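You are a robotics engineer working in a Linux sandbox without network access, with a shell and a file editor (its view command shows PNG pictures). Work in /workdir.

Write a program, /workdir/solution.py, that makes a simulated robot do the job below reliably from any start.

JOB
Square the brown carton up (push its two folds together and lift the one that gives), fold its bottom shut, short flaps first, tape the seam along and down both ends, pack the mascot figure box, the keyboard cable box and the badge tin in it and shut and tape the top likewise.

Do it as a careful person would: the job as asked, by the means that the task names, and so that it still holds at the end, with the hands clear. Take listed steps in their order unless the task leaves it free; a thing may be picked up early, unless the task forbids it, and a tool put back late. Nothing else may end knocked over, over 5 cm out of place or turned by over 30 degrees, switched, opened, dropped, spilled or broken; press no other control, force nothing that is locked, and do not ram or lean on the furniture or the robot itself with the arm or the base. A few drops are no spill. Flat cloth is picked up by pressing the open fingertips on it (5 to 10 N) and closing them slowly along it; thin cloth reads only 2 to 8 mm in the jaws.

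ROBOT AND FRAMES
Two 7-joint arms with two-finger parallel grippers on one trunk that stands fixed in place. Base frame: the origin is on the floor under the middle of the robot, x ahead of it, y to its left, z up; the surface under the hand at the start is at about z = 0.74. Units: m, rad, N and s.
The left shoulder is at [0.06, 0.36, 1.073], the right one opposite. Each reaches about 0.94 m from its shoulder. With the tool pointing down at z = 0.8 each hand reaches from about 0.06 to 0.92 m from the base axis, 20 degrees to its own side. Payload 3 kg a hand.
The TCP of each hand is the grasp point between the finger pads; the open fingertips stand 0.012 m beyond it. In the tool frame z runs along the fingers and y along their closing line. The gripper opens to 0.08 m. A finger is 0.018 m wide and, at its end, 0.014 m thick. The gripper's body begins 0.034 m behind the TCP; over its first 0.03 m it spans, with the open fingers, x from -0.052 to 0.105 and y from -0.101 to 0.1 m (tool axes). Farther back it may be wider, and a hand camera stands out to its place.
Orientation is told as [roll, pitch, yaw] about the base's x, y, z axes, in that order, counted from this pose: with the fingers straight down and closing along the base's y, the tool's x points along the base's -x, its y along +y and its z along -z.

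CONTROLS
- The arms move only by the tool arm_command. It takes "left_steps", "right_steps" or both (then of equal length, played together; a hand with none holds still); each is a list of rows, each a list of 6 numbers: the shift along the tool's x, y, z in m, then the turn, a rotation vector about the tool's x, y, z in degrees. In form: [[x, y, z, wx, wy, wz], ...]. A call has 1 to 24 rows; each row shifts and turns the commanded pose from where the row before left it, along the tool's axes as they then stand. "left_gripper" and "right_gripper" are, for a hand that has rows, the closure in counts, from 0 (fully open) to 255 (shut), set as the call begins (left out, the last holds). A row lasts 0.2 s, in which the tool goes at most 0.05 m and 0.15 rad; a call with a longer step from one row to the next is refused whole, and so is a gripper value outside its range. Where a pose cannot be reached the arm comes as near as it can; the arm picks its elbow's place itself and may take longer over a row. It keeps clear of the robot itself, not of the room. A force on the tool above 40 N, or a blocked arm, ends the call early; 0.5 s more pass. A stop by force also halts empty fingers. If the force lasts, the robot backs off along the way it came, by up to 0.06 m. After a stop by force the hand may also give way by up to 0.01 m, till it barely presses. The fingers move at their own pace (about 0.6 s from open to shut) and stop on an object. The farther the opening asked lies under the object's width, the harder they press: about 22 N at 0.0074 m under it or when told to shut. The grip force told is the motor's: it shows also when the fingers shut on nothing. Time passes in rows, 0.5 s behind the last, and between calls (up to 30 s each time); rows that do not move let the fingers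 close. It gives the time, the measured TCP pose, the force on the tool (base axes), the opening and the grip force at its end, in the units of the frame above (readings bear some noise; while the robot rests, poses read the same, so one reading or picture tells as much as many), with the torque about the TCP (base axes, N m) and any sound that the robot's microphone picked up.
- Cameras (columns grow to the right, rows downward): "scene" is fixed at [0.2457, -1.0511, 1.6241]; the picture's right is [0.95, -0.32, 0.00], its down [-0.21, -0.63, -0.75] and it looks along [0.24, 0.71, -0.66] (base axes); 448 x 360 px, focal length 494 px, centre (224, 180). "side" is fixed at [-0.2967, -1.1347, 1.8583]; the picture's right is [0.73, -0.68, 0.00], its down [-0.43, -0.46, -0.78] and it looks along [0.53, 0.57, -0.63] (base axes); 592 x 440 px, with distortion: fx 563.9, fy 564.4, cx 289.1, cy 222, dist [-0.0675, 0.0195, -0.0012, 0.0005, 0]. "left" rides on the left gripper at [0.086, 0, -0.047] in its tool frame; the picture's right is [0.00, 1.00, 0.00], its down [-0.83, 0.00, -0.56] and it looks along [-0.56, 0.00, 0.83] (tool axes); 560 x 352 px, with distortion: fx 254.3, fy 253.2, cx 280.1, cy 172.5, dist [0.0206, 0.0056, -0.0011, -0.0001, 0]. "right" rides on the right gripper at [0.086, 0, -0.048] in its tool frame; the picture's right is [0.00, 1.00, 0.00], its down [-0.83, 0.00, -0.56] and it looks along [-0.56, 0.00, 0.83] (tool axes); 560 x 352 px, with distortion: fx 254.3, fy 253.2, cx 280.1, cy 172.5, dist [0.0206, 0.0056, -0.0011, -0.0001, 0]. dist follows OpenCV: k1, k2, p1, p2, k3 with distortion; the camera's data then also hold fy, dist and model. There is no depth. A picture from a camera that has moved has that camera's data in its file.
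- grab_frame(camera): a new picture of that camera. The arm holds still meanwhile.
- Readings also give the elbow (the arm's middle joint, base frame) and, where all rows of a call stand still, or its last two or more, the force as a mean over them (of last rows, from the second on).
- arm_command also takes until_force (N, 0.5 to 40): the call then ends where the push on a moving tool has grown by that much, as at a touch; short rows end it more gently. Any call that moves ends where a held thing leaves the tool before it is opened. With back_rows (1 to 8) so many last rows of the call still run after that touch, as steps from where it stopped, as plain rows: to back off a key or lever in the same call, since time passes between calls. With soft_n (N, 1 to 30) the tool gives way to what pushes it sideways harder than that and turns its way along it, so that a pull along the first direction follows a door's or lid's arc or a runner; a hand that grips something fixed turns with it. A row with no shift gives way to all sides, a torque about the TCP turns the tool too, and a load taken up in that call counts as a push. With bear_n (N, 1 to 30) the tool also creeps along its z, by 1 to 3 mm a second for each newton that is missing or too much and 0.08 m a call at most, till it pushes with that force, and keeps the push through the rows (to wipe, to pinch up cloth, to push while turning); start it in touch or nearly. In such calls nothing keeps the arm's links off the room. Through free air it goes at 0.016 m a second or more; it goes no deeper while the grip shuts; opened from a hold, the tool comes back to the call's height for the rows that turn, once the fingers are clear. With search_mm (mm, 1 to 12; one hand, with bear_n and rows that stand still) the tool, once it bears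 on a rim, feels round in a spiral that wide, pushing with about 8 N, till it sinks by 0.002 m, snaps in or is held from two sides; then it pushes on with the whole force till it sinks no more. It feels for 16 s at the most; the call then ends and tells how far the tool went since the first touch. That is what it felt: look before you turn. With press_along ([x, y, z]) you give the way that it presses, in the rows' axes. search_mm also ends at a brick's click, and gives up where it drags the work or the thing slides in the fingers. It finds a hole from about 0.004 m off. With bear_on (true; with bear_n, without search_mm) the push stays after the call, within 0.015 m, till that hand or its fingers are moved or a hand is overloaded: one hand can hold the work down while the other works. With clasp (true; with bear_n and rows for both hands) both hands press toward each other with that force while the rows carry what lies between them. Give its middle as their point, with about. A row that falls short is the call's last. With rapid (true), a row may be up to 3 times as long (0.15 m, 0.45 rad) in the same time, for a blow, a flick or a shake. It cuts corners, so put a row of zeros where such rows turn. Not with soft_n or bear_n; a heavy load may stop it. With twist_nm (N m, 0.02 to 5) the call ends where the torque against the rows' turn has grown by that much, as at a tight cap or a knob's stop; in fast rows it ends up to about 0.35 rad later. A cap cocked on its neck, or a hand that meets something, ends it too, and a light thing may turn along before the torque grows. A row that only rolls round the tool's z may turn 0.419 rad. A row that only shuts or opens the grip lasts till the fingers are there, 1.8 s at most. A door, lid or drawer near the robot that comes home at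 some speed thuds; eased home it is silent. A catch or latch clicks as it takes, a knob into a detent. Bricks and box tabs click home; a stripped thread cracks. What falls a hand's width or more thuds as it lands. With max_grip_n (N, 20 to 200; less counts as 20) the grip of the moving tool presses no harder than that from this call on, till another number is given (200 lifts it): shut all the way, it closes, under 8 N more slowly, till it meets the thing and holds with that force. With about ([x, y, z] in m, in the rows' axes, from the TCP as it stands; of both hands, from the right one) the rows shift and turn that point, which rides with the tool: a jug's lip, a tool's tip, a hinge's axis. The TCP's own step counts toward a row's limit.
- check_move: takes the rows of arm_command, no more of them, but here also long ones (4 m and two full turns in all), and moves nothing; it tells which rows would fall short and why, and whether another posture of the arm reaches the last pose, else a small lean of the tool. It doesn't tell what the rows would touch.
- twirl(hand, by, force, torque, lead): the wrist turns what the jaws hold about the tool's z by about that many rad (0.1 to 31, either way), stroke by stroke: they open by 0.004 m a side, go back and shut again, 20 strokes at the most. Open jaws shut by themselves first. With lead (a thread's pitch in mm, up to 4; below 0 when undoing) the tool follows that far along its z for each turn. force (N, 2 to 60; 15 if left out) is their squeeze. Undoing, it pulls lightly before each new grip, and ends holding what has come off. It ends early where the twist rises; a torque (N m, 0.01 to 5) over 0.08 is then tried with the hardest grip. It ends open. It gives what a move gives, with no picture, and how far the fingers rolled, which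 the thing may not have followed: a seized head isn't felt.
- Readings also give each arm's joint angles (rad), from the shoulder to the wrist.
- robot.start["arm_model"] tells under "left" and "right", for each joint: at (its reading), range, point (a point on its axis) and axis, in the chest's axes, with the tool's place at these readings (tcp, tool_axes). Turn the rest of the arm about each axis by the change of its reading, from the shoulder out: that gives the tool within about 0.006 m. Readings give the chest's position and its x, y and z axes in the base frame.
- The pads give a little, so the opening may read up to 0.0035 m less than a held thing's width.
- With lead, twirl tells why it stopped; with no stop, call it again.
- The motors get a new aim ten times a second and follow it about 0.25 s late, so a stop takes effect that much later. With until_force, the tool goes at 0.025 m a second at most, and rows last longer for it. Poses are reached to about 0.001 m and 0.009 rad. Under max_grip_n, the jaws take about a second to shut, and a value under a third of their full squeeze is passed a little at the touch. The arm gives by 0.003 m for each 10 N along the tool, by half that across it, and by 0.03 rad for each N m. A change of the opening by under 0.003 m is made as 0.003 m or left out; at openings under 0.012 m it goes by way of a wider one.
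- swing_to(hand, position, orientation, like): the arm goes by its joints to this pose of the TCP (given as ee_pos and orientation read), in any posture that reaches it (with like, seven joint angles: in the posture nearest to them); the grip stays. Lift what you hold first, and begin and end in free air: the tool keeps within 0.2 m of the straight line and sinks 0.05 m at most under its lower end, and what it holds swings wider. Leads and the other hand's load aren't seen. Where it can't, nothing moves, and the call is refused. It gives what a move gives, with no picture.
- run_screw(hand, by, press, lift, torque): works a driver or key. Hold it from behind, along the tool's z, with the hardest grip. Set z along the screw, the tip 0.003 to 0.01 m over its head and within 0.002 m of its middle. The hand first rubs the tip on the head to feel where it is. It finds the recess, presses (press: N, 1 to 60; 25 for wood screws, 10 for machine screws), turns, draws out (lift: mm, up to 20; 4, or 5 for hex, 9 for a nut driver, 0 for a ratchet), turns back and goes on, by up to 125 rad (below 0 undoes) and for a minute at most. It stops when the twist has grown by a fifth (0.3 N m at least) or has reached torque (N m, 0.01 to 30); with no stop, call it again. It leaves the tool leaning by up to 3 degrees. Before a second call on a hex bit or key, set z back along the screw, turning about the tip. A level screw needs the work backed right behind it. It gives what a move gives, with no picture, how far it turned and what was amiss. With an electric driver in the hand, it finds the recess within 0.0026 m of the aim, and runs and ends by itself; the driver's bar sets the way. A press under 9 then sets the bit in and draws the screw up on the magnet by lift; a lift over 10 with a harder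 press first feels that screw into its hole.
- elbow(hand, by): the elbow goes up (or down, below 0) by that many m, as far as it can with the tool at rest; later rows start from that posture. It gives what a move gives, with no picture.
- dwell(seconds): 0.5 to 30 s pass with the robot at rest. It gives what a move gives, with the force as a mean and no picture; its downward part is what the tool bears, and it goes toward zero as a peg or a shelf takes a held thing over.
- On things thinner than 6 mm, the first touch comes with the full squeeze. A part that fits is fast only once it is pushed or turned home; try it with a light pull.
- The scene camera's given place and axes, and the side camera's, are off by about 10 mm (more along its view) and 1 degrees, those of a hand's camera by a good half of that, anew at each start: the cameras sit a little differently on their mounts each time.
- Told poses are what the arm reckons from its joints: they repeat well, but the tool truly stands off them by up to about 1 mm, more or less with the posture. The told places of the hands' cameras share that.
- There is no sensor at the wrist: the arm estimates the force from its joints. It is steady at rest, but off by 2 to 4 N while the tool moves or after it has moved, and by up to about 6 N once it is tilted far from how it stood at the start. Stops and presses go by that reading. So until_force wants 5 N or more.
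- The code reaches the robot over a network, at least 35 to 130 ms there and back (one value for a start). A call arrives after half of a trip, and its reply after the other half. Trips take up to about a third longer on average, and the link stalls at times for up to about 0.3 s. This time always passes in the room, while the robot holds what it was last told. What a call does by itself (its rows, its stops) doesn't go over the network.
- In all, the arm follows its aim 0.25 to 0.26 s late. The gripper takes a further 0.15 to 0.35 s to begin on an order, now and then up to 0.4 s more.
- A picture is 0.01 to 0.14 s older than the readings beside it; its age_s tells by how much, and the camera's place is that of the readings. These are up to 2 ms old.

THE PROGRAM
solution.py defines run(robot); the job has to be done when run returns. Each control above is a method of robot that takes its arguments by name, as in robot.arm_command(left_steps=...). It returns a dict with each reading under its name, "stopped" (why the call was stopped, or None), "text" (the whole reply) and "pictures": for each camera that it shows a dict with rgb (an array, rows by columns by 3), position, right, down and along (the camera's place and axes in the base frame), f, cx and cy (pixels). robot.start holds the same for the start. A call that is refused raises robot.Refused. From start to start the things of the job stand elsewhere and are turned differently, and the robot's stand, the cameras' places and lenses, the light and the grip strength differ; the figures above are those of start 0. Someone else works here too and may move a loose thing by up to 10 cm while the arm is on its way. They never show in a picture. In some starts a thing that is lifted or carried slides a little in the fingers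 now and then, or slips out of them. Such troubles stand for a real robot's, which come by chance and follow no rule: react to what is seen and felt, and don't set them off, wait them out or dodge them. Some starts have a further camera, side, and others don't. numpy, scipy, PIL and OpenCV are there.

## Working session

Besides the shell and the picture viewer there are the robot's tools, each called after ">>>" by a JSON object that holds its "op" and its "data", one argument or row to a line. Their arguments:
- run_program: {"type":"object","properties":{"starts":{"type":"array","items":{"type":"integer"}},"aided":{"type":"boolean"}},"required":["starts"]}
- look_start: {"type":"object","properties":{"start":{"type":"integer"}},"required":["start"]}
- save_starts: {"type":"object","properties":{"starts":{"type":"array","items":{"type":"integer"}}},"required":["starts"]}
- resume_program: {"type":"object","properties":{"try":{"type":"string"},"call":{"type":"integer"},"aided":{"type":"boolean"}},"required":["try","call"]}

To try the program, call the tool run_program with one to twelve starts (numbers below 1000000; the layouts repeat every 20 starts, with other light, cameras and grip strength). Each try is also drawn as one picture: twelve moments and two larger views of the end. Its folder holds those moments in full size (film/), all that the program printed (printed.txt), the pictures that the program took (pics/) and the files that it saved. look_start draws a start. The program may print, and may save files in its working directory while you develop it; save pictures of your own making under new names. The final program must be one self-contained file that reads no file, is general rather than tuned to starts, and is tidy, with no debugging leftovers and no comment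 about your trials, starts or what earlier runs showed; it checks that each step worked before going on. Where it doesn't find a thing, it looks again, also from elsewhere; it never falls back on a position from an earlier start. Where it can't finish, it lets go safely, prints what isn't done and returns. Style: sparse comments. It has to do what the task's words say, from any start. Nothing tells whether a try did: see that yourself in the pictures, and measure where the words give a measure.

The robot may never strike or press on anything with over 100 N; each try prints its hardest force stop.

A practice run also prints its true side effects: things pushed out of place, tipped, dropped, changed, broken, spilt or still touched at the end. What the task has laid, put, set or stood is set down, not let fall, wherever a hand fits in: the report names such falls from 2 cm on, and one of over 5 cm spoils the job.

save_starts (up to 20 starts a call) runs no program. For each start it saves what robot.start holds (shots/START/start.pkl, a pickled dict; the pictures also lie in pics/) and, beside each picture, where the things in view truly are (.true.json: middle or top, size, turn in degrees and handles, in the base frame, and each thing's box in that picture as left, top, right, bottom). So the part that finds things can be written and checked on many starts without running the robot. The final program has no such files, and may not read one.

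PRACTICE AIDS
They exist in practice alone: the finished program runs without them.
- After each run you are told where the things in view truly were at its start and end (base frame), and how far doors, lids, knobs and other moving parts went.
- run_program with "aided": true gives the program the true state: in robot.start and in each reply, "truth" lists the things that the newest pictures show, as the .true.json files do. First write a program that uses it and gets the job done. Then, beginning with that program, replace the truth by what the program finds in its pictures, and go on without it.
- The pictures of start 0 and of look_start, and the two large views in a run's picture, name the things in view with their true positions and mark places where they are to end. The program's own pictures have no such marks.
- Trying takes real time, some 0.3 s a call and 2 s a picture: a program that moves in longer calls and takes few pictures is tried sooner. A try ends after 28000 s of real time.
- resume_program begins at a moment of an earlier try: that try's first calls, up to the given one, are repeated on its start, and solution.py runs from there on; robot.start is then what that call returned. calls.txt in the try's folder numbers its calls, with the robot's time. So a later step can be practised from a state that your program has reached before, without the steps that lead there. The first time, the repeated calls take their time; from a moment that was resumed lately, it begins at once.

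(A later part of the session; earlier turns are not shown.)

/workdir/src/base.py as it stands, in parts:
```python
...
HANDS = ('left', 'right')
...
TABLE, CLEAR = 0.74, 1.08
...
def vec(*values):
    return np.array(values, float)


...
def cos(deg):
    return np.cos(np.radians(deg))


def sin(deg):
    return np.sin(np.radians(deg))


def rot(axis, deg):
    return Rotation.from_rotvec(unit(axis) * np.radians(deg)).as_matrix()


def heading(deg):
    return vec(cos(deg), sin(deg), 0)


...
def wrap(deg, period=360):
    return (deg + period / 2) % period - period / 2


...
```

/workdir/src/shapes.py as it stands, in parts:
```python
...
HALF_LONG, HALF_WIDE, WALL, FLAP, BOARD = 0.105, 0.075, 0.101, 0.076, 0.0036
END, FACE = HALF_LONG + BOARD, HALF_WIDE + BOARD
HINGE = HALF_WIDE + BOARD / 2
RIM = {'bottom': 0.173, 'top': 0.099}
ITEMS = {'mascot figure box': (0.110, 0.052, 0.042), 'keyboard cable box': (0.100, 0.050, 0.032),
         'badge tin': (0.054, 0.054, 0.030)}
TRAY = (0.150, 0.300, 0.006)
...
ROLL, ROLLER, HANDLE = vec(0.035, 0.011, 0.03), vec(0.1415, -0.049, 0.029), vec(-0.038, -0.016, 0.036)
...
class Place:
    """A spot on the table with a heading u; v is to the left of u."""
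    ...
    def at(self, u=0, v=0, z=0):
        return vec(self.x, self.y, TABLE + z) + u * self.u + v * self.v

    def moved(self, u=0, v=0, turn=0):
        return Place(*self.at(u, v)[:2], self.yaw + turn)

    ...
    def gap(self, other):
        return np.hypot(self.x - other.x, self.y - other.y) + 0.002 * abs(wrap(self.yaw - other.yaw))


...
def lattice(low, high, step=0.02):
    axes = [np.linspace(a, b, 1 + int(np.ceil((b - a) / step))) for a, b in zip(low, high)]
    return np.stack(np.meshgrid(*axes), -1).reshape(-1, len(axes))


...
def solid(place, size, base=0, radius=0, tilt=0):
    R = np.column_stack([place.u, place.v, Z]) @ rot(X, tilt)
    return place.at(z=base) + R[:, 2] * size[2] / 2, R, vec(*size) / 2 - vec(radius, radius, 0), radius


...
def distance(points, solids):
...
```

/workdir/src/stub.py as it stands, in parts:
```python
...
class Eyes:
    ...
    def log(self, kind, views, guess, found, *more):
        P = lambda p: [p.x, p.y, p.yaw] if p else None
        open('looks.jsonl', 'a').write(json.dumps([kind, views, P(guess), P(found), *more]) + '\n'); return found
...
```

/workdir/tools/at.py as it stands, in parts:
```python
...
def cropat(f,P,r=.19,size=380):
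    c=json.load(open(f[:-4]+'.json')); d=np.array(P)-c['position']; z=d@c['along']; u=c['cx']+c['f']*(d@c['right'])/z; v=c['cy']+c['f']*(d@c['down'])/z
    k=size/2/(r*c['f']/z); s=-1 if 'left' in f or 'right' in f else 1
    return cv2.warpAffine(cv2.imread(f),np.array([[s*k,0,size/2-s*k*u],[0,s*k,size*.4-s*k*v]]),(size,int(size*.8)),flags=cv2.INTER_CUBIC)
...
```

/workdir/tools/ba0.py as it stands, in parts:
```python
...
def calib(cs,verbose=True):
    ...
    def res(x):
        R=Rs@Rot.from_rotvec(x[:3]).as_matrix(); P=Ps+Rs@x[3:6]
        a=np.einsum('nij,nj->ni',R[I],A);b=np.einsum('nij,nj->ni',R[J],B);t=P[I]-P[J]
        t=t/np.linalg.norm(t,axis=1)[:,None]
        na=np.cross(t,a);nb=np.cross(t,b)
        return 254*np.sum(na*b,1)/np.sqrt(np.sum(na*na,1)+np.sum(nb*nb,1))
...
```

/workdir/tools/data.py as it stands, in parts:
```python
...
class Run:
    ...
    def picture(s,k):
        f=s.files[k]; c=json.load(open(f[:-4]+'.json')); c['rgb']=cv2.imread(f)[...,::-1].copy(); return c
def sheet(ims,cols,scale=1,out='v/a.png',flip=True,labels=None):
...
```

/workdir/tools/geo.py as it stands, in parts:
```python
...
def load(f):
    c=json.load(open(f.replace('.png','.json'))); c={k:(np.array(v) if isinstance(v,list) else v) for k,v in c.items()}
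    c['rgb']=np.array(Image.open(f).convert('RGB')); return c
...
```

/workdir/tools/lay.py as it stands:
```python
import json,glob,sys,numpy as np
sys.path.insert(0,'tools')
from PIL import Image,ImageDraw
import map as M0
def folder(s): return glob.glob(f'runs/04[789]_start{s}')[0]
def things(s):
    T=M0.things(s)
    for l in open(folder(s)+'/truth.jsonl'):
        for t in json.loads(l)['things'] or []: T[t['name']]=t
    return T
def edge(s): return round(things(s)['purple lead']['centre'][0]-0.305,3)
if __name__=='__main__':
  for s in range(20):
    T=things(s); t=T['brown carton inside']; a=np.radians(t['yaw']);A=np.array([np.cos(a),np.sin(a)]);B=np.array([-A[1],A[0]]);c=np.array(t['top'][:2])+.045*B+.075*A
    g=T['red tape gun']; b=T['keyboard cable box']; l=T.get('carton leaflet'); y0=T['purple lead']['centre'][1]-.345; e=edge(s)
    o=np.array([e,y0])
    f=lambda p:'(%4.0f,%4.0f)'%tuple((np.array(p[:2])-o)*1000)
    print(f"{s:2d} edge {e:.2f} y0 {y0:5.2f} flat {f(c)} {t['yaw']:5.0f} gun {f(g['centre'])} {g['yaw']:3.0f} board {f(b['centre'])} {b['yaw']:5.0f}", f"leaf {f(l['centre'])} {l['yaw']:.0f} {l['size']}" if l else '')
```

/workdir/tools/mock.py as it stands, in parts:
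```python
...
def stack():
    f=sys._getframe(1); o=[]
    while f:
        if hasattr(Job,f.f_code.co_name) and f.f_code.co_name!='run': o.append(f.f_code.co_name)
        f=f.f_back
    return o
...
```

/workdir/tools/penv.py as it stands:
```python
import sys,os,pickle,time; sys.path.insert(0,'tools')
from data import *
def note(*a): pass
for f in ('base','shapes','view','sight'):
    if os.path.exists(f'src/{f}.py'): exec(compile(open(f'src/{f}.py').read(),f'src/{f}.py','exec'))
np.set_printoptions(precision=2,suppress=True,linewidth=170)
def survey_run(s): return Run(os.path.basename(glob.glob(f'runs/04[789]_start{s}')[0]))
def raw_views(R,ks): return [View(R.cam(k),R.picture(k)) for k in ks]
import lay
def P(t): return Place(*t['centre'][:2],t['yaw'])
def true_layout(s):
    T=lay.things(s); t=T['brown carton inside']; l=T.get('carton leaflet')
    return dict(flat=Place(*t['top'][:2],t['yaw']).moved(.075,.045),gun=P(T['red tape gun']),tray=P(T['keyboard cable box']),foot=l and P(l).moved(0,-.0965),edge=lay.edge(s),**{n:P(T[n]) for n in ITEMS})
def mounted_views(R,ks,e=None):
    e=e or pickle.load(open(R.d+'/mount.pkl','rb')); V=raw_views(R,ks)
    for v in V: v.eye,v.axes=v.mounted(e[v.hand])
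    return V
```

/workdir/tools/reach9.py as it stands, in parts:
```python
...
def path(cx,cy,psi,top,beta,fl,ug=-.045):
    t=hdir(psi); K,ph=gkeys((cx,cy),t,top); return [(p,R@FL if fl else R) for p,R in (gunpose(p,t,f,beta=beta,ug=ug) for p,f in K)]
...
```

View /workdir/v/a.png

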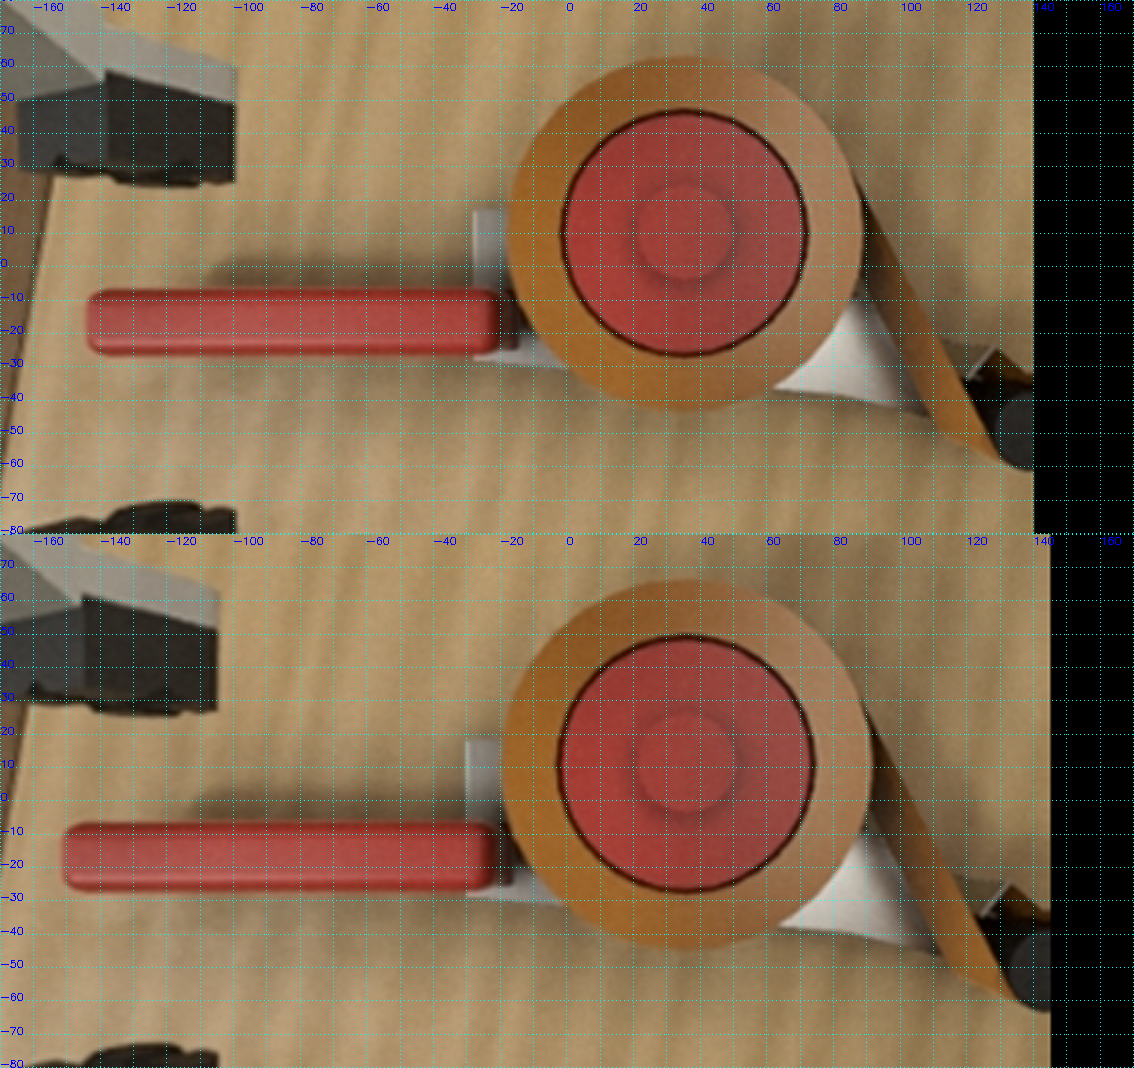

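```bash
cd /workdir && cat > src/view.py <<'E'


# ---------------------------------------------------------------- pictures

# ranges of log(red / green) and log(blue / green), counted from the table top's
COLOURS = {'brown': ((0.035, 0.62), (-1.2, 0.05)), 'red': ((0.42, 3), (-0.15, 0.6)), 'purple': ((-0.2, 0.4), (0.5, 3)),
           'teal': ((-3, -0.4), (0, 1)), 'plain': ((-0.3, -0.07), (0.12, 0.48)), 'orange': ((0.16, 0.7), (-1.5, -0.16))}


class View:
    """An undistorted picture from a hand's camera."""

    def __init__(self, hand, picture):
        self.hand = hand
        self.focal, self.centre = vec(picture['f'], picture.get('fy', picture['f'])), vec(picture['cx'], picture['cy'])
        lens = np.array([[self.focal[0], 0, self.centre[0]], [0, self.focal[1], self.centre[1]], [0, 0, 1]])
        self.size = picture['rgb'].shape[1::-1]
        maps = cv2.initUndistortRectifyMap(lens, vec(*picture.get('dist', (0, 0, 0, 0))), None, lens, self.size, cv2.CV_32FC1)
        self.rgb = cv2.remap(np.ascontiguousarray(picture['rgb']), *maps, cv2.INTER_CUBIC, borderMode=cv2.BORDER_REPLICATE)
        self.smooth = cv2.GaussianBlur(self.rgb.astype(np.float32), (0, 0), 0.8)
        logs = np.log(cv2.GaussianBlur(self.smooth, (0, 0), 0.8) + 4)
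        self.tint = logs[..., ::2] - logs[..., 1:2]
        axes = np.column_stack([picture[k] for k in ('right', 'down', 'along')])
        self.told = self.eye, self.axes = vec(*picture['position']), Rotation.from_matrix(axes).as_matrix()
        rays = self.rays(np.stack(np.meshgrid(*map(np.arange, self.size)), -1))
        self.free = np.pad(((rays[..., 1] < 0.29) | (np.abs(rays[..., 0]) < 0.29))[4:-4, 4:-4], 4).astype(np.float32)

    def rays(self, pixels):
        return np.concatenate([(pixels - self.centre) / self.focal, np.ones_like(pixels[..., :1])], -1)

    def mounted(self, error):
        return self.told[0] + self.told[1] @ error[3:], self.told[1] @ Rotation.from_rotvec(error[:3]).as_matrix()

    def correct(self, error, table_tint):
        self.eye, self.axes = self.mounted(error)
        self.tint -= table_tint

    def project(self, points):
        q = (points - self.eye) @ self.axes
        return q[..., :2] / np.maximum(q[..., 2:], 1e-3) * self.focal + self.centre

    def sees(self, points, faces=()):
        """Which points are in the picture, clear of the fingers and not behind one of the faces."""
        seen = sample(self.free, self.project(points)) > 0.99
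        for corner, a, b in faces:
            normal, sight = np.cross(a, b), points - self.eye
            k = (corner - self.eye) @ normal / (sight @ normal + 1e-12)
            on = (self.eye + k[:, None] * sight - corner) @ np.linalg.pinv([a, b])
            seen &= ~((k < 0.985) & (np.abs(on - 0.5) < 0.5).all(1))
        return seen

    def mask(self, colour):
        low, high = np.transpose(COLOURS[colour])
        return ((self.tint > low) & (self.tint < high)).all(-1).astype(np.float32)

    def likeness(self, colour):
        """Highest on the borders of what has the colour, and lower within it."""
        mask = cv2.GaussianBlur(self.mask(colour), (0, 0), 2.2)
        return (0.4 * mask + 4.4 * np.hypot(*np.gradient(mask))) * self.free

    def edges_near(self, points, tangents, reach):
        """For each point of a line: the picture's normal, the best edge along it, and whether there is one."""
        pixels = self.project(points)
        along = self.project(points + 0.002 * tangents) - pixels
        along /= np.linalg.norm(along, axis=1, keepdims=True) + 1e-9
        normal, steps = along[:, ::-1] * (-1, 1), np.arange(-reach - 2, reach + 3)
        strip = pixels[:, None] + steps[:, None] * normal[:, None]
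        profile = np.mean([sample(self.smooth, strip + k * along[:, None]) for k in (-3, -1.5, 0, 1.5, 3)], 0)
        slope = (profile[:, 2:] - profile[:, :-2]) / (profile[:, 2:] + profile[:, :-2] + 30)
        strength = np.hypot(slope.mean(-1), 5 * slope.std(-1))
        before, here, after = strength[:, :-2], strength[:, 1:-1], strength[:, 2:]
        peak = (here >= before) & (here > after) & (here > 0.02)
        offsets = steps[2:-2] + (after - before) / np.maximum(4 * here - 2 * before - 2 * after, 1e-6)
        best = np.argmax(peak * np.sqrt(np.minimum(here, 0.12)) * np.exp(-0.7 * (steps[2:-2] / reach) ** 2), 1)
        rows = np.arange(len(points))
        return normal, pixels + offsets[rows, best, None] * normal, peak[rows, best]


def sample(image, pixels):
    flat = np.clip(pixels, -9, 9999).astype(np.float32).reshape(len(pixels), -1, 2)
    return cv2.remap(image, flat, None, cv2.INTER_LINEAR).reshape(pixels.shape[:-1] + image.shape[2:])


def mount_errors(views):
    """How each hand's camera truly sits, from the features that the views share."""
    sift, found = cv2.SIFT_create(2000, contrastThreshold=0.012, enable_precise_upscale=True), []
    for view in views:
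        grey = cv2.cvtColor(view.rgb, cv2.COLOR_RGB2GRAY)
        keys, marks = sift.detectAndCompute(cv2.convertScaleAbs(grey, alpha=130 / np.median(grey)), view.free.astype(np.uint8))
        found.append((view.rays(cv2.KeyPoint_convert(keys)), marks))
    pairs = [(i, j, found[i][0][a.queryIdx], found[j][0][a.trainIdx]) for i in range(len(views)) for j in range(i)
             for a, b in cv2.BFMatcher().knnMatch(found[i][1], found[j][1], k=2) if a.distance < 0.75 * b.distance]
    i, j, first, second = map(np.array, zip(*pairs))

    def misses(x):
        eyes, axes = map(np.array, zip(*[v.mounted(x.reshape(2, 6)[HANDS.index(v.hand)]) for v in views]))
        a, b, base = np.einsum('nij,nj->ni', axes[i], first), np.einsum('nij,nj->ni', axes[j], second), eyes[i] - eyes[j]
        na, nb = np.cross(base, a), np.cross(base, b)
        return views[0].focal[0] * (na * b).sum(1) / np.sqrt((na * na + nb * nb).sum(1))

    x = np.zeros(12)
    for scale in (4, 1.5, 0.5):
        x = least_squares(lambda x: np.r_[misses(x), x / 0.03], x, loss='cauchy', f_scale=scale, x_scale=0.01).x
    return dict(zip(HANDS, x.reshape(2, 6)))


def table_tint(views):
    points = lattice((0.42, -0.65, TABLE), (0.8, 0.45, TABLE), 0.01)
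    tints = np.vstack([sample(view.tint, view.project(points))[view.sees(points)] for view in views])
    crowd = (np.abs(tints[::50, None] - tints[::5]) < 0.025).all(2).sum(1)
    return np.median(tints[(np.abs(tints - tints[::50][np.argmax(crowd)]) < 0.035).all(1)], 0)


# ---------------------------------------------------------------- wire models: lines, and faces that may hide them

def loop(corners):
    return list(zip(corners, [*corners[1:], corners[0]]))


def circle(centre, radius):
    return loop([centre + radius * 1.003 * heading(a) for a in range(0, 360, 10)])


def block(size, base=0, middle=vec(0, 0, 0)):
    foot = [middle + vec(su * size[0] / 2, sv * size[1] / 2, base) for su, sv in ((1, 1), (-1, 1), (-1, -1), (1, -1))]
    up = size[2] * Z
    return (loop(foot) + loop([p + up for p in foot]) + [(p, p + up) for p in foot],
            [(p, q - p, up) for p, q in loop(foot)] + [(foot[0] + up, foot[1] - foot[0], foot[3] - foot[0])])


def flat_model():
    return block((0.362, 0.253, 0.007))


def gun_model():
    top = vec(*ROLL[:2], 0.054)
    return circle(top, 0.037) + circle(top, 0.0535) + block((0.128, 0.02, 0.003), 0.039, vec(-0.0885, -0.016, 0))[0][4:8], []


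def item_model(name, size, base):
    return (circle((base + size[2]) * Z, size[0] / 2), []) if 'tin' in name else block(size, base)


def leaflet_model():
    up = rot(X, -20) @ Z * 0.16
    left, right = vec(-0.21, 0, 0.001), vec(0.21, 0, 0.001)
    return [(left, right), (left, left + up), (right, right + up)], []


FLAP_SIDES = (X, -X, Y, -Y)


def flap_model(rim, side, angle):
    long = abs(side[1])
    hinge = side * (HINGE if long else END - BOARD / 2) + (rim + 0.004 * long) * Z
    half, out = np.cross(Z, side) * (END - 0.002 if long else HALF_WIDE - 0.002), FLAP * (cos(angle) * Z - sin(angle) * side)
    return ([(hinge + out - half, hinge + out + half), (hinge - half, hinge + out - half), (hinge + half, hinge + out + half)],
            [(hinge - half, 2 * half, out)])


def carton_model(rim, skew, *angles):
    lines, faces = block((2 * END, 2 * FACE, rim + 0.004))
    lines, faces = lines[:4] + lines[8:], faces[:4]
    for side, angle in zip(FLAP_SIDES, angles):
        more = flap_model(rim, side, angle)
        lines, faces = lines + more[0], faces + more[1]
    shear = np.array([X, heading(90 + skew), Z])
    return np.array(lines) @ shear, np.array(faces) @ shear


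def placed(model, x, y, yaw):
    lines, faces = (np.reshape(part, (-1, n, 3)) @ rot(Z, yaw).T for part, n in zip(model, (2, 3)))
    faces[:, 0] += (x, y, TABLE)
    return lines + (x, y, TABLE), faces


def stations(lines, spacing):
    """Evenly spaced stations on the lines: the line of each and how far along it."""
    numbers = [max(1, round(np.linalg.norm(b - a) / spacing)) for a, b in lines]
    return np.repeat(np.arange(len(lines)), numbers), np.concatenate([(np.arange(n) + 0.5) / n for n in numbers])[:, None]


def points_on(lines, index, part):
    return lines[index, 0] * (1 - part) + lines[index, 1] * part


def sweep(views, colour, model, near, span, yaws, step=0.005):
    """The few places within span of near at which the model's level lines best match the colour's borders."""
    lines = np.array(model[0])
    lines = lines[np.abs(lines[:, 0, 2] - lines[:, 1, 2]) < 0.9 * np.linalg.norm(lines[:, 0] - lines[:, 1], axis=1)]
    points = points_on(lines, *stations(lines, 0.025))
    levels = np.round(points[:, 2] / 0.008).astype(int)
    margin, n = int(np.linalg.norm(points[:, :2], axis=1).max() / step) + 2, 2 * int(span / step) + 1
    axis = (np.arange(n + 2 * margin) - margin - n // 2) * step
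    grid = near.at() + axis[:, None, None] * X + axis[:, None] * Y
    images = [np.dstack([view.likeness(colour), view.free]) for view in views]
    maps = {k: sum(sample(image, view.project(grid + points[levels == k, 2].mean() * Z)) for view, image in zip(views, images))
            for k in set(levels)}
    found = []
    for yaw in yaws:
        cells = np.round((points @ rot(Z, yaw).T)[:, :2] / step).astype(int) + margin
        total = sum(maps[k][i:i + n, j:j + n] for k, (i, j) in zip(levels, cells))
        score = total[..., 0] / (total[..., 1] + 0.15 * len(points) * len(views))
        i, j = np.unravel_index(np.argmax(score), score.shape)
        found.append((score[i, j], Place(*grid[margin + i, margin + j, :2], yaw)))
    best = []
    for score, place in sorted(found, key=lambda f: -f[0]):
        if score > 0.85 * max(s for s, _ in found) and all(place.gap(other) > 0.025 for other in best):
            best.append(place)
    return best[:3]


def support(views, lines, faces, spacing=0.008):
    """How many of the stations in view lie on an edge of the pictures, and how many are in view."""
    index, part = stations(lines, spacing)
    points, tangents, counted = points_on(lines, index, part), directions(lines)[index], np.zeros(2)
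    for view in views:
        seen = view.sees(points, faces)
        if seen.any():
            _, edges, found = view.edges_near(points[seen], tangents[seen], 2)
            counted += (found * np.exp(-((edges - view.project(points[seen])) ** 2).sum(1) / 8)).sum(), seen.sum()
    return counted


def directions(lines):
    spans = lines[:, 1] - lines[:, 0]
    return spans / np.linalg.norm(spans, axis=1, keepdims=True)


def fit(views, build, start, doubt, reaches=(7, 4, 2, 2)):
    """Moves the model that build makes of its numbers onto the pictures' edges; gives the numbers and the share that matches."""
    x = start = vec(*start)
    index, part = stations(build(*x)[0], 0.008)
    for reach in reaches:
        lines, faces = build(*x)
        points, tangents, matches = points_on(lines, index, part), directions(lines)[index], []
        for view in views:
            seen = np.flatnonzero(view.sees(points, faces))
            if len(seen):
                normals, edges, found = view.edges_near(points[seen], tangents[seen], reach)
                matches.append((view, seen[found], normals[found], edges[found]))

        def misses(x):
            points = points_on(build(*x)[0], index, part)
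            return np.concatenate([(x - start) / doubt] + [((view.project(points[k]) - edges) * normals).sum(1)
                                                           for view, k, normals, edges in matches])

        x = least_squares(misses, x, loss='cauchy', f_scale=0.5 + 0.25 * reach, x_scale=doubt, max_nfev=8).x
    hits, seen = support(views, *build(*x))
    return x, hits / (seen + 5)
E
cat > /tmp/c.py <<'E'
exec(open('tools/penv.py').read())
def locate(views,colour,model,near,span,yaws):
    r=[fit(views,lambda *x:placed(model,*x),p.spot[0],(.02,.02,10)) for p in sweep(views,colour,model,near,span,yaws)]
    x,q=max(r,key=lambda f:f[1]); return Place(*x),q
def err(p,t,per=360):
    if t is None: return 'n/a'
    d=p.at()-t.at(); return f'{d@t.u*1000:4.1f},{d@t.v*1000:4.1f},{wrap(p.yaw-t.yaw,per):4.1f}'
mid=Place(.55,-.12,0)
for s in map(int,sys.argv[1:]):
    R=survey_run(s); V=raw_views(R,sorted(R.files)[:10]); e=pickle.load(open(R.d+'/mount.pkl','rb')); L=true_layout(s); t=time.time()
    tt={h:table_tint([v for v in V if v.hand==h]) for h in HANDS}
    for v in V: v.correct(e[v.hand],tt[v.hand])
    o=[]
    for n,c,m,per in (('flat','brown',flat_model(),180),('gun','red',gun_model(),360),('tray','plain',block(TRAY),180),('foot','plain',leaflet_model(),360),*[(n,c,item_model(n,ITEMS[n],.006),p) for n,c,p in zip(ITEMS,('purple','teal','red'),(180,180,1))]):
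        p,q=locate(V,c,m,mid,.55,range(0,per,5)); o.append(f'{n[:4]} {err(p,L[n],per)} {q:.2f}')
    print(s,' | '.join(o),round(time.time()-t))
E
python3 /tmp/c.py 0 1 2 3 4 5
```

```text
0 flat  0.2, 0.3, 0.2 0.81 | gun  2.1, 1.7, 0.5 0.89 | tray  0.5, 0.9, 0.4 0.91 | foot n/a 0.92 | masc -0.1, 0.5,-0.0 0.86 | keyb -0.1, 0.5,-0.3 0.83 | badg -0.2, 1.2, 0.2 0.82 3
1 flat  2.1,-0.6, 0.1 0.83 | gun  0.4,-1.9, 0.3 0.92 | tray -1.3,-0.5, 0.3 0.89 | foot n/a 0.93 | masc -1.4,-0.1,-0.0 0.89 | keyb -1.6,-0.2, 0.8 0.86 | badg -0.4, 0.9,-0.1 0.88 3
2 flat  2.2,-1.1,-0.5 0.80 | gun  0.1,-0.5,-0.3 0.91 | tray -1.4, 1.4,-0.3 0.89 | foot -0.2,-0.1, 0.1 0.89 | masc -0.7, 1.2,-0.4 0.87 | keyb -1.2, 1.3,-0.1 0.87 | badg -1.2, 0.6,-0.0 0.89 3
3 flat  2.2, 0.9, 0.1 0.83 | gun  3.1,-2.5,-0.4 0.89 | tray  0.4, 1.0,-0.0 0.89 | foot n/a 0.90 | masc  0.7, 1.2,-0.5 0.90 | keyb -0.0, 1.5,-0.2 0.92 | badg  0.2, 1.8,-0.0 0.89 3
4 flat  1.9,-1.5,-0.1 0.81 | gun  0.2,-1.1, 0.1 0.90 | tray  0.9,-1.7, 0.2 0.89 | foot -0.1,-1.0, 0.2 0.87 | masc  0.4,-1.4,-0.2 0.91 | keyb  0.7,-0.8, 0.3 0.91 | badg  0.3,-1.2,-0.2 0.87 3
5 flat  0.7, 0.9,-0.2 0.87 | gun  2.2, 1.5,-0.1 0.92 | tray -2.9,-0.7,-0.4 0.93 | foot 14.6, 1.7,179.9 0.81 | masc -2.8,-0.4,-0.6 0.87 | keyb -3.4,-0.9,-0.3 0.85 | badg -4.1, 0.9,-0.3 0.83 3
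```

```bash
cd /workdir && sed -i 's/range(0,per,5))/range(0,per,5) if n!="foot" else range(-130,-49,4))/' /tmp/c.py && (python3 /tmp/c.py 5 6 7 8 9 10 11 12 > /tmp/o1 & python3 /tmp/c.py 13 14 15 16 17 18 19 > /tmp/o2; wait; cat /tmp/o1 /tmp/o2)
```

```text
5 flat  0.7, 0.9,-0.2 0.87 | gun  2.2, 1.5,-0.1 0.92 | tray -2.9,-0.7,-0.4 0.93 | foot -0.5, 1.9,-0.2 0.87 | masc -2.8,-0.4,-0.6 0.87 | keyb -3.4,-0.9,-0.3 0.85 | badg -4.1, 0.9,-0.3 0.83 4
6 flat  1.2,-0.9, 0.2 0.82 | gun  1.4,-0.1,-0.1 0.89 | tray  0.5,-0.2,-0.0 0.86 | foot n/a 0.89 | masc  0.1,-1.9,-0.7 0.84 | keyb -0.7,-0.9,-0.4 0.89 | badg  0.3, 0.1,-0.1 0.86 4
7 flat -0.2,-0.1, 0.5 0.80 | gun  1.8, 0.8,-0.2 0.90 | tray  0.3,-1.4,-0.0 0.86 | foot n/a 0.89 | masc -1.0,-1.1,-0.4 0.89 | keyb -0.3,-0.4, 0.0 0.91 | badg -0.5,-1.0,-0.1 0.87 3
8 flat  0.2,-1.4,-0.3 0.86 | gun  0.2,-0.6,-0.2 0.91 | tray  1.0,-1.3,-0.3 0.88 | foot -1.0,-0.1,-0.0 0.87 | masc -0.1,-2.0,-1.0 0.87 | keyb  0.5,-1.6,-0.7 0.91 | badg -0.1,-0.0, 0.3 0.87 3
9 flat  0.5, 0.6, 0.7 0.81 | gun  0.7,-3.2,-0.7 0.90 | tray  0.7, 0.2,-0.1 0.90 | foot n/a 0.86 | masc  0.2, 0.3,-0.5 0.85 | keyb  0.5, 0.5,-0.2 0.90 | badg  0.2, 0.8, 0.4 0.85 4
10 flat  0.9, 1.2, 0.1 0.83 | gun  3.1,-1.2,-0.5 0.94 | tray  2.2,-0.0, 0.3 0.92 | foot n/a 0.92 | masc  2.7,-1.1, 0.2 0.84 | keyb  2.1,-0.1, 0.5 0.86 | badg  2.8, 0.3, 0.0 0.92 4
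11 flat  3.3, 1.0, 0.1 0.83 | gun  3.4,-1.3, 0.9 0.93 | tray -0.1, 1.0, 0.5 0.89 | foot n/a 0.91 | masc -0.1, 1.1, 0.2 0.88 | keyb -0.1, 1.0, 0.8 0.92 | badg -0.9, 1.7, 0.2 0.88 3
12 flat -0.8, 0.1, 0.4 0.86 | gun  1.2, 4.6,-8.0 0.71 | tray -3.7, 0.5,-0.1 0.88 | foot  0.5, 1.7,-0.2 0.85 | masc -3.4, 1.0,-1.0 0.89 | keyb -3.6, 0.6,-0.3 0.85 | badg -3.5, 2.1, 0.3 0.81 3
13 flat  1.2,-1.8, 0.7 0.80 | gun -0.8,-0.4,-0.6 0.91 | tray -2.7,-0.6, 0.4 0.94 | foot n/a 0.88 | masc -2.3,-0.7, 0.2 0.84 | keyb -2.4,-0.8, 0.4 0.88 | badg -1.2, 0.1, 0.0 0.88 4
14 flat  1.4,-0.6, 0.3 0.83 | gun  1.1,-0.7,-0.7 0.91 | tray  1.1,-0.1, 0.4 0.89 | foot n/a 0.91 | masc  0.8,-0.8,-0.2 0.88 | keyb  1.0,-0.2, 0.6 0.92 | badg  0.7, 0.1,-0.1 0.88 3
15 flat  2.0,-3.3,-0.4 0.81 | gun  1.5,-1.6, 0.2 0.89 | tray -0.0,-2.9, 0.1 0.90 | foot -0.1,-0.1,-0.4 0.84 | masc  0.9,-2.5,-0.2 0.86 | keyb -0.1,-1.6,-0.2 0.84 | badg  0.9, 0.5, 0.0 0.85 3
16 flat  0.5,-1.0,-0.3 0.80 | gun  0.8,-0.2, 0.2 0.91 | tray -0.7,-0.9,-0.4 0.89 | foot -0.7, 1.5, 0.1 0.88 | masc  0.1, 0.1, 0.2 0.88 | keyb -0.7,-0.4,-0.5 0.88 | badg -0.7, 1.7, 0.2 0.90 3
17 flat  2.6,-0.1, 0.4 0.83 | gun  2.1,-1.2, 0.4 0.88 | tray  0.7, 1.8,-0.3 0.90 | foot n/a 0.86 | masc  0.7, 0.8, 0.0 0.88 | keyb  0.5, 1.7,-0.5 0.84 | badg  0.8, 2.0,-0.0 0.85 3
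18 flat -0.3,-0.8,-0.0 0.83 | gun  0.6, 0.9, 0.1 0.93 | tray  2.2,-2.2, 0.1 0.93 | foot -2.0, 0.6, 0.2 0.87 | masc  1.6,-2.7,-0.7 0.88 | keyb  1.5,-1.9, 0.1 0.88 | badg  1.5,-2.2,-0.5 0.87 3
19 flat  3.6,-0.8,-0.1 0.81 | gun  1.5,-1.7, 0.6 0.90 | tray  0.6,-2.6, 0.2 0.93 | foot n/a 0.88 | masc  0.4,-3.3,-0.2 0.85 | keyb  0.8,-2.4, 0.9 0.86 | badg  1.1,-1.4, 0.1 0.88 4
```

```bash
cd /workdir && python3 - <<'E'
import sys; sys.path.insert(0,'tools'); from ed import Ed
with Ed('src/view.py') as e:
    e.rep('''    numbers = [max(1, round(np.linalg.norm(b - a) / spacing)) for a, b in lines]
    return np.repeat(np.arange(len(lines)), numbers), np.concatenate([(np.arange(n) + 0.5) / n for n in numbers])[:, None]
''','''    ends = np.r_[0, np.cumsum(np.linalg.norm(lines[:, 1] - lines[:, 0], axis=1))]
    at = np.interp(np.arange(spacing / 2, ends[-1], spacing), ends, np.arange(len(ends)))
    return at.astype(int), at[:, None] % 1
''')
    e.rep("stations(lines, 0.025))","stations(lines, np.ptp(lines) / 14))")
E
cat > src/sight.py <<'E'


# ---------------------------------------------------------------- finding things

# angles of the short and of the long flaps from upright
STATES = {'open': (0, 0), 'shorts': (61, 0), 'ajar': (86, 44), 'shut': (90, 90)}
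MIDDLE, MATCH = Place(0.55, -0.12, 0), 0.62


def locate(views, colour, model, near, span, yaws):
    """The best place for a rigid model and the share of it that matches there."""
    fits = [fit(views, lambda *x: placed(model, *x), seed.spot[0], (0.02, 0.02, 10))
            for seed in sweep(views, colour, model, near, span, yaws)]
    x, share = max(fits, key=lambda f: f[1], default=(near.spot[0], 0))
    return Place(*x), share


def find(*args):
    place, share = locate(*args)
    note('share', args[1], share)
    return place if share > MATCH else None


def brightness(views, points):
    seen = np.array([view.sees(points) for view in views])
    values = np.array([sample(view.smooth, view.project(points)).sum(1) for view in views])
    return (values * seen).sum(0) / np.maximum(seen.sum(0), 1e-6)


def find_table_edge(views):
    xs = np.arange(0.18, 0.5, 0.005)
    light = vec(*[np.median(brightness(views, lattice((x, -0.5, TABLE), (x, 0.3, TABLE), 0.01))) for x in xs])
    return xs[2 + np.argmax(light[4:] - light[:-4])]


def find_leaflet(views):
    return find(views, 'plain', leaflet_model(), MIDDLE.moved(0.2), 0.35, range(-130, -49, 4))


def find_tray(views):
    return find(views, 'plain', block(TRAY), MIDDLE.moved(0, 0.25), 0.35, range(0, 180, 5))


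def find_flat(views, near=MIDDLE, span=0.5):
    """The heading of the flat carton runs from the fold that is nearer to the slits in its upper layer."""
    flat = find(views, 'brown', flat_model(), near, span, range(0, 180, 4))

    def slits(flat):
        return min(brightness(views, np.array([flat.at(u, v, 0.01) for v in (-0.11, -0.09, -0.07, 0.07, 0.09, 0.11)])).mean()
                   for u in np.arange(-0.038, -0.021, 0.002))

    return flat and min((Place(flat.x, flat.y, wrap(flat.yaw + k + 90) - 90) for k in (0, 180)), key=slits)


def find_gun(views, near=MIDDLE, span=0.6):
    return find(views, 'red', gun_model(), near, span, range(-180, 180, 4))


def find_item(views, name, tray, near=MIDDLE, span=0.6):
    """Place, size as it lies and height of its foot."""
    a, b, c = ITEMS[name]
    for size in [(a, b, c)] if 'tin' in name else [(a, b, c), (a, c, b)]:
        base, place = TRAY[2], near
        for width in (span, 0.02):
            place, share = locate(views, ITEM_COLOURS[name], item_model(name, size, base), place, width,
                                  [0] if 'tin' in name else range(0, 180, 6))
            base = TRAY[2] * (distance(place.at(z=0.003), [solid(tray, TRAY)]) < 0.005)
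        note('share', name, share)
        if share > MATCH:
            return place, size, base
    return None


def flap_angle(views, x, rim, k):
    """Tries one flap at all angles."""
    def score(angle):
        lines, faces = placed(carton_model(rim, *x[3:4 + k], angle, *x[5 + k:]), *x[:3])
        hits, seen = support(views, lines[8 + 3 * k:11 + 3 * k], faces)
        return (hits + 4) / (seen + 16) - 0.0008 * abs(angle - x[4 + k])

    return max(range(-6, 94, 3), key=score)


def find_box(views, end, state, near=MIDDLE, span=0.4):
    """Place of the standing carton and the angles of its flaps."""
    rim, best = RIM[end], (None, 0)

    def build(x, y, yaw, *shape):
        return placed(carton_model(rim, *shape), x, y, yaw)

    for name in sorted(STATES, key=lambda name: name != state):
        shape, doubt = (0, *np.repeat(STATES[name], 2)), (0.02, 0.02, 10, 4 if name == 'open' else 0.5, 3, 3, 3, 3)
        fits = [fit(views, build, (*seed.spot[0], *shape), doubt)
                for seed in sweep(views, 'brown', carton_model(rim, *shape), near, span, range(0, 180, 4))]
        if fits:
            x = max(fits, key=lambda f: f[1])[0]
            for k in (2, 3, 0, 1):
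                x[4 + k] = flap_angle(views, x, rim, k)
            best = max(best, *fits, fit(views, build, x, doubt, (4, 2, 2)), key=lambda f: f[1])
        if best[1] > MATCH + 0.08:
            break
    x, share = best
    note('share', end, share, x)
    return (Place(*x[:3]), x[4:]) if share > MATCH else None
E
sed -i "s/^TRAY = /ITEM_COLOURS = dict(zip(ITEMS, ('purple', 'teal', 'red')))\nTRAY = /" src/shapes.py
cat >> tools/penv.py <<'E'
NOTES=[]
def note(*a): NOTES.append(a)
class Data(Run):
    def __init__(s,name):
        Run.__init__(s,name); V=raw_views(s,sorted(s.files)[:10]); f=s.d+'/mount.pkl'
        if not os.path.exists(f): pickle.dump(mount_errors(V),open(f,'wb'))
        s.e=pickle.load(open(f,'rb')); s.tt={h:table_tint([v for v in V if v.hand==h]) for h in HANDS}
    def views(s,ks):
        V=raw_views(s,ks)
        for v in V: v.correct(s.e[v.hand],s.tt[v.hand])
        return V
def err(p,t,per=360):
    if t is None or p is None: return 'n/a'
    d=p.at()-t.at(); return f'{d@t.u*1000:4.1f},{d@t.v*1000:4.1f},{wrap(p.yaw-t.yaw,per):4.1f}'
def draw(v,lines,faces):
    im=v.rgb.copy(); i,p=stations(lines,.004); P=points_on(lines,i,p); q=np.round(v.project(P[v.sees(P,faces)])).astype(int); im[q[:,1],q[:,0]]=(0,255,255); return im
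E
cat > /tmp/b.py <<'E'
exec(open('tools/penv.py').read())
for name in sys.argv[1:]:
    R=Data(name); end='bottom'; seen=False
    for kind,ks,guess,found,*more in R.looks:
        if kind!='box': continue
        V=R.views(ks); t=time.time(); e,st=more[0]; r=find_box(V,e,st,Place(*guess),.15); n=NOTES[-1]
        print(name[4:],ks,e[0],st,err(r and r[0],Place(*found),180),f'{n[2]:.2f}',n[3][3:].round(),round(time.time()-t,1))
E
(python3 /tmp/b.py 071_start0 > /tmp/o1 & python3 /tmp/b.py 071_start1 071_start15 > /tmp/o2; wait; cat /tmp/o1 /tmp/o2)
```

```text
start0 [49, 50] b open  4.0, 3.9, 0.4 0.71 [ 3. -3.  0.  6. -3.] 0.8
start0 [64, 65] b open  0.5,-0.1, 0.2 0.76 [-1.  0.  0.  0.  0.] 0.6
start0 [79, 80] b open -0.0, 0.9, 0.4 0.78 [-5.  0.  0.  0.  0.] 0.8
start0 [93, 94] b shorts  2.5, 0.3,-0.8 0.75 [ 1. 53. 61. -1.  0.] 1.3
start0 [130, 131] b ajar -0.6,-0.9, 0.2 0.73 [ 3. 84. 88. 41. 42.] 3.0
start0 [203, 204] b shut -0.2,-1.2,-0.0 0.74 [ 3. 93.  0. 90. 90.] 0.8
start0 [260, 261] b shut n/a 0.61 [-4. -3. 30. 87. 90.] 3.8
start0 [293, 294] t open  1.2,-1.6, 0.1 0.77 [-2.  0.  0.  0.  0.] 0.7
start0 [308, 309] t open -2.6, 0.8, 0.5 0.77 [-0. -3.  3.  0.  0.] 0.6
start0 [318] t open  3.7,-0.3,-0.0 0.88 [ 1.  1. -2. -1. -1.] 0.4
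start0 [336] t open  3.9,-0.2,-0.0 0.89 [ 0.  1. -2. -1. -1.] 0.4
start0 [354] t open  4.1,-0.5, 0.1 0.88 [ 0. -1. -3. -0. -1.] 0.3
start0 [366, 367] t open  1.4, 0.8, 0.8 0.78 [-2. -3.  0.  3.  0.] 0.6
start0 [380, 381] t shorts -2.1, 0.6, 0.3 0.76 [-1. 61. 62.  2. -1.] 0.6
start0 [418, 419] t ajar -0.7,-0.5, 0.2 0.75 [ 3. 84. 90. 42. 42.] 0.5
start0 [491, 492] t shut  1.0,-1.5,-0.3 0.71 [ 2. 93. 69. 88. 89.] 0.5
start0 [548, 549] t shut n/a 0.60 [ 2. 93. 45. 87. 89.] 2.7
start1 [33, 34] b open  0.1,-0.9, 0.9 0.84 [ 7. -1. -0. -1. -1.] 1.0
start1 [48, 49] b open -1.1,-0.3,-0.2 0.85 [-5. -1. -1. -1. -2.] 0.7
start1 [62, 63] b shorts -1.5,-0.3, 0.1 0.82 [-1. 59. 52. -1. -1.] 0.8
start1 [99, 100] b ajar -2.0,-0.7, 0.2 0.73 [ 2. 87. 87. 42. 51.] 0.7
start1 [172, 173] b shut -0.9,-0.2, 0.0 0.76 [ 1. 72. -3. 87. 90.] 0.7
start1 [229, 230] b shut -1.0,-1.3,-0.2 0.75 [ 1.  0. -3. 87. 90.] 0.7
start1 [262, 263] t open -2.0,-0.5,-0.2 0.86 [ 0. -2. -1.  3. -2.] 0.8
start1 [277, 278] t open -0.8,-0.0, 0.1 0.88 [-1.  0.  0.  0. -3.] 0.8
start1 [287] t open  1.9,-1.3,-0.1 0.88 [-0.  0. -3.  0.  0.] 0.5
start1 [304] t open  2.6,-1.0, 0.0 0.87 [-0.  0. -3.  0.  0.] 0.5
start1 [321] t open  0.7,-1.4,-0.6 0.89 [-0.  0. -3.  0.  0.] 0.6
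start1 [333, 334] t open -1.6, 0.1,-0.3 0.86 [-1. -3. -0.  1. -2.] 0.5
start1 [347, 348] t shorts -1.2, 0.4,-0.5 0.85 [ 1. 61. 62.  2. -2.] 0.7
start1 [385, 386] t ajar -1.9,-0.3,-0.2 0.77 [ 1. 87. 87. 42. 42.] 0.6
start15 [58, 59] b open -10.9,-2.3, 0.4 0.74 [-0. -3. -2.  2.  1.] 0.7
start15 [73, 74] b open -3.4,-1.1, 0.6 0.82 [-5. -3.  1. -0.  1.] 0.7
start15 [88, 89] b open -1.2, 0.0, 0.0 0.85 [-5. -2. -0. -0.  0.] 0.6
start15 [102, 103] b shorts -2.6,-0.8, 0.1 0.80 [-2. 60. 52.  1.  1.] 0.6
start15 [139, 140] b ajar -2.4,-0.4,-0.6 0.74 [ 2. 84. 88. 42. 50.] 0.9
start15 [212, 213] b shut -2.1,-0.6,-0.2 0.80 [ 2. 39.  0. 93. 90.] 1.1
start15 [269, 270] b shut -1.8,-1.0,-0.0 0.79 [ 2. 93.  0. 90. 90.] 1.0
start15 [302, 303] t open -0.8,-0.8, 0.1 0.85 [-1.  0.  0.  0.  0.] 0.6
start15 [317, 318] t open -2.4,-0.5, 0.3 0.86 [-1. -3.  3.  0.  0.] 0.5
start15 [327] t open  1.0,-0.4,-0.0 0.88 [0. 0. 0. 0. 0.] 0.5
start15 [345] t open  1.0,-0.0,-0.1 0.88 [0. 0. 0. 0. 0.] 0.4
start15 [363] t open  1.6,-0.6, 0.1 0.88 [ 0.  0. -3.  0.  0.] 0.3
start15 [375, 376] t open -0.6, 0.1, 0.4 0.87 [-0. -3.  0.  0.  0.] 0.6
start15 [389, 390] t shorts -1.3,-0.7,-0.3 0.84 [ 0. 58. 59.  1. -1.] 0.5
start15 [427, 428] t ajar -2.7, 0.8,-0.6 0.78 [ 2. 85. 89. 42. 43.] 0.5
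```

```bash
cd /workdir && cat >> tools/penv.py <<'E'
def draw(v,lines,faces,pad=25,scale=2):
    i,p=stations(lines,.006); P=points_on(lines,i,p); s=v.sees(P,faces); P=P[s]; q=v.project(P)
    _,e,f=v.edges_near(P,directions(lines)[i][s],2); good=f&(np.linalg.norm(e-q,axis=1)<1.5)
    im=cv2.resize(v.rgb,None,fx=scale,fy=scale,interpolation=cv2.INTER_CUBIC); Q=np.round((q+.5)*scale-.5).astype(int)
    for (x,y),g in zip(Q,good): im[y:y+2,x:x+2]=(0,255,255) if g else (255,0,255)
    lo=np.maximum(Q.min(0)-pad,0); hi=Q.max(0)+pad; return im[lo[1]:hi[1],lo[0]:hi[0]]
E
cat > /tmp/c.py <<'E'
exec(open('tools/penv.py').read())
R=Data('071_start0'); ims=[]
for kind,ks,guess,found,*more in R.looks:
    if ks[0] in (260,548,130):
        V=R.views(ks); e,st=more[0]; find_box(V,e,st,Place(*guess),.15); x=NOTES[-1][3]
        ims+=[draw(v,*placed(carton_model(RIM[e],*x[3:]),*x[:3])) for v in V]
sheet(ims,2)
E
python3 /tmp/c.py
```

```text
(no output)
```

View /workdir/v/a.png

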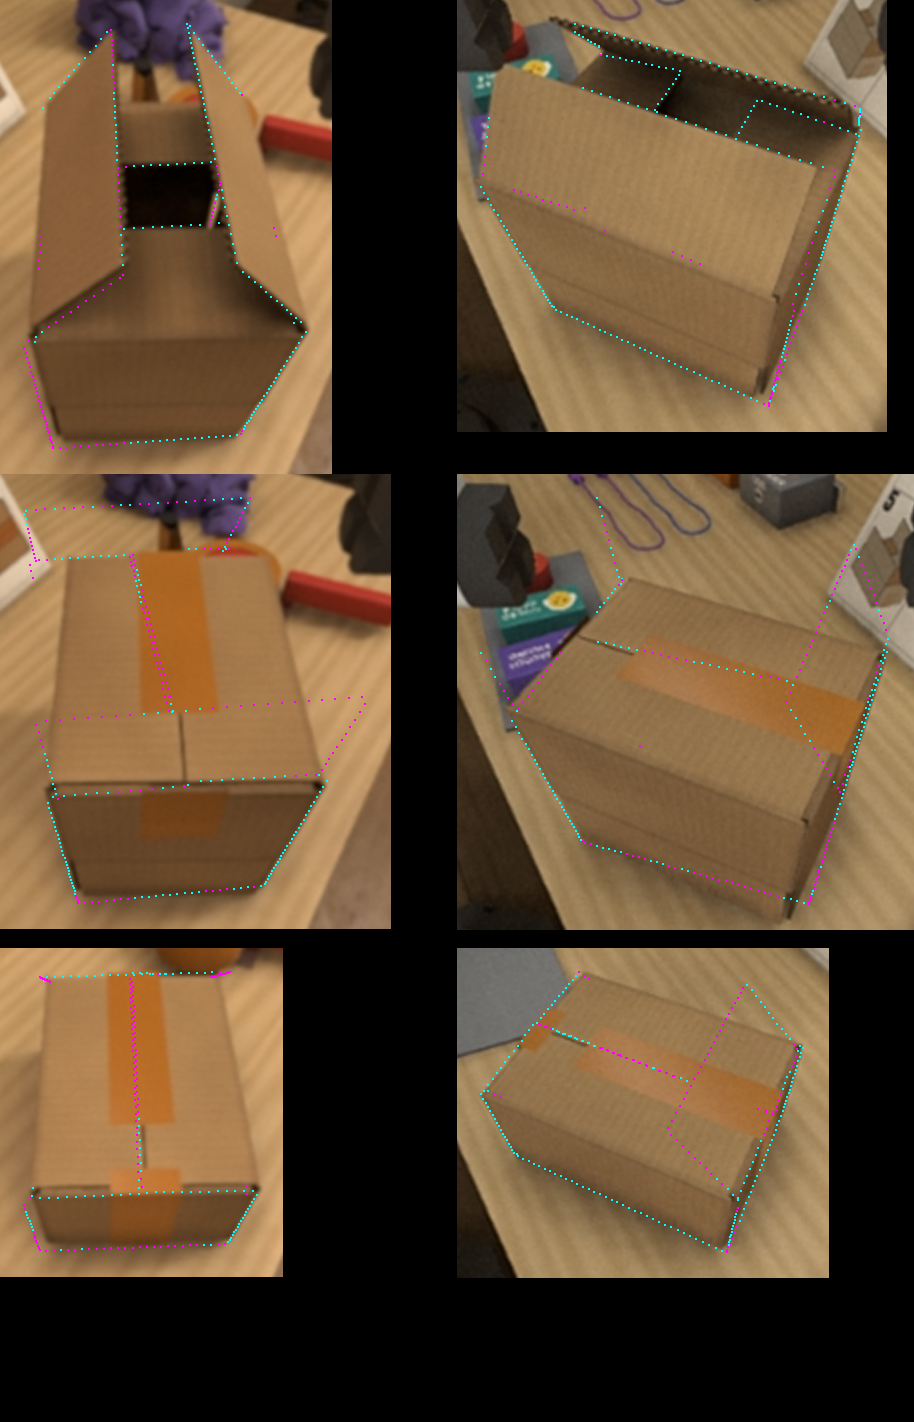

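```bash
cd /workdir && cat > /tmp/c.py <<'E'
exec(open('tools/penv.py').read())
import inspect
src=open('src/view.py').read(); src=src[src.index('def mount_errors'):src.index('def table_tint')].replace("return dict(zip(HANDS, x.reshape(2, 6)))","return x,misses(x),i,j,first,second"); exec(src)
for s in (0,3,5,6,10,12,15,19):
    R=survey_run(s); V=raw_views(R,sorted(R.files)[:10]); x,m,i,j,A,B=mount_errors(V)
    eyes,axes=map(np.array,zip(*[v.mounted(x.reshape(2,6)[HANDS.index(v.hand)]) for v in V]))
    a,b=np.einsum('nij,nj->ni',axes[i],A),np.einsum('nij,nj->ni',axes[j],B); n=np.cross(a,b); t=(np.cross(eyes[j]-eyes[i],b)*n).sum(1)/(n*n).sum(1); Pt=eyes[i]+t[:,None]*a
    tint=np.array([V[k].tint[int(q[1]*V[k].focal[1]+V[k].centre[1]),int(q[0]*V[k].focal[0]+V[k].centre[0])] for k,q in zip(i,A)]); tt={h:table_tint([v for v in V if v.hand==h]) for h in HANDS}
    wood=(np.abs(tint-np.array([tt[V[k].hand] for k in i]))<(.025,.05)).all(1)
    ok=(abs(m)<1.2)&(np.linalg.norm(n,axis=1)>.25)&(abs(Pt[:,2]-.74)<.012)
    o=[]
    for h in (0,1):
        k=ok&wood&(i%2==h)&(j%2==h); o.append(f'{k.sum()} {np.percentile(Pt[k,2]*1000-740,(25,50,75)) if k.sum()>2 else ""}')
    print(s,ok.sum(),*o,'per view miss',np.array([np.median(abs(m[((i==k)|(j==k))&(abs(m)<2.5)])) for k in range(10)]))
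E
python3 /tmp/c.py
```

```text
0 482 112 [-3.69 -1.34  2.5 ] 121 [-1.77  2.36  4.88] per view miss [0.34 0.37 0.26 0.39 0.25 0.38 0.24 0.37 0.27 0.46]
3 567 140 [-1.72  0.67  3.16] 160 [-2.4  -0.62  2.26] per view miss [0.38 0.42 0.28 0.36 0.23 0.33 0.25 0.3  0.31 0.41]
5 580 212 [-2.76 -0.31  2.47] 106 [-1.45  1.3   4.24] per view miss [0.33 0.32 0.28 0.31 0.29 0.33 0.29 0.33 0.32 0.53]
6 494 129 [-0.5   2.04  4.56] 103 [-2.71  0.16  3.4 ] per view miss [0.32 0.38 0.3  0.43 0.26 0.33 0.26 0.34 0.28 0.39]
10 490 135 [-2.83 -0.28  2.61] 107 [-2.6   1.73  4.56] per view miss [0.33 0.36 0.28 0.32 0.28 0.35 0.27 0.42 0.3  0.46]
12 476 131 [-2.49  1.37  4.95] 111 [-3.5   0.18  2.84] per view miss [0.42 0.31 0.31 0.36 0.41 0.31 0.32 0.3  0.35 0.35]
15 504 122 [-3.45  1.05  4.12] 119 [-1.84  1.87  5.03] per view miss [0.32 0.31 0.28 0.32 0.36 0.27 0.27 0.4  0.28 0.53]
19 534 123 [-1.54  0.28  3.16] 151 [-0.67  1.52  4.13] per view miss [0.3  0.34 0.28 0.39 0.19 0.36 0.2  0.36 0.22 0.48]
```

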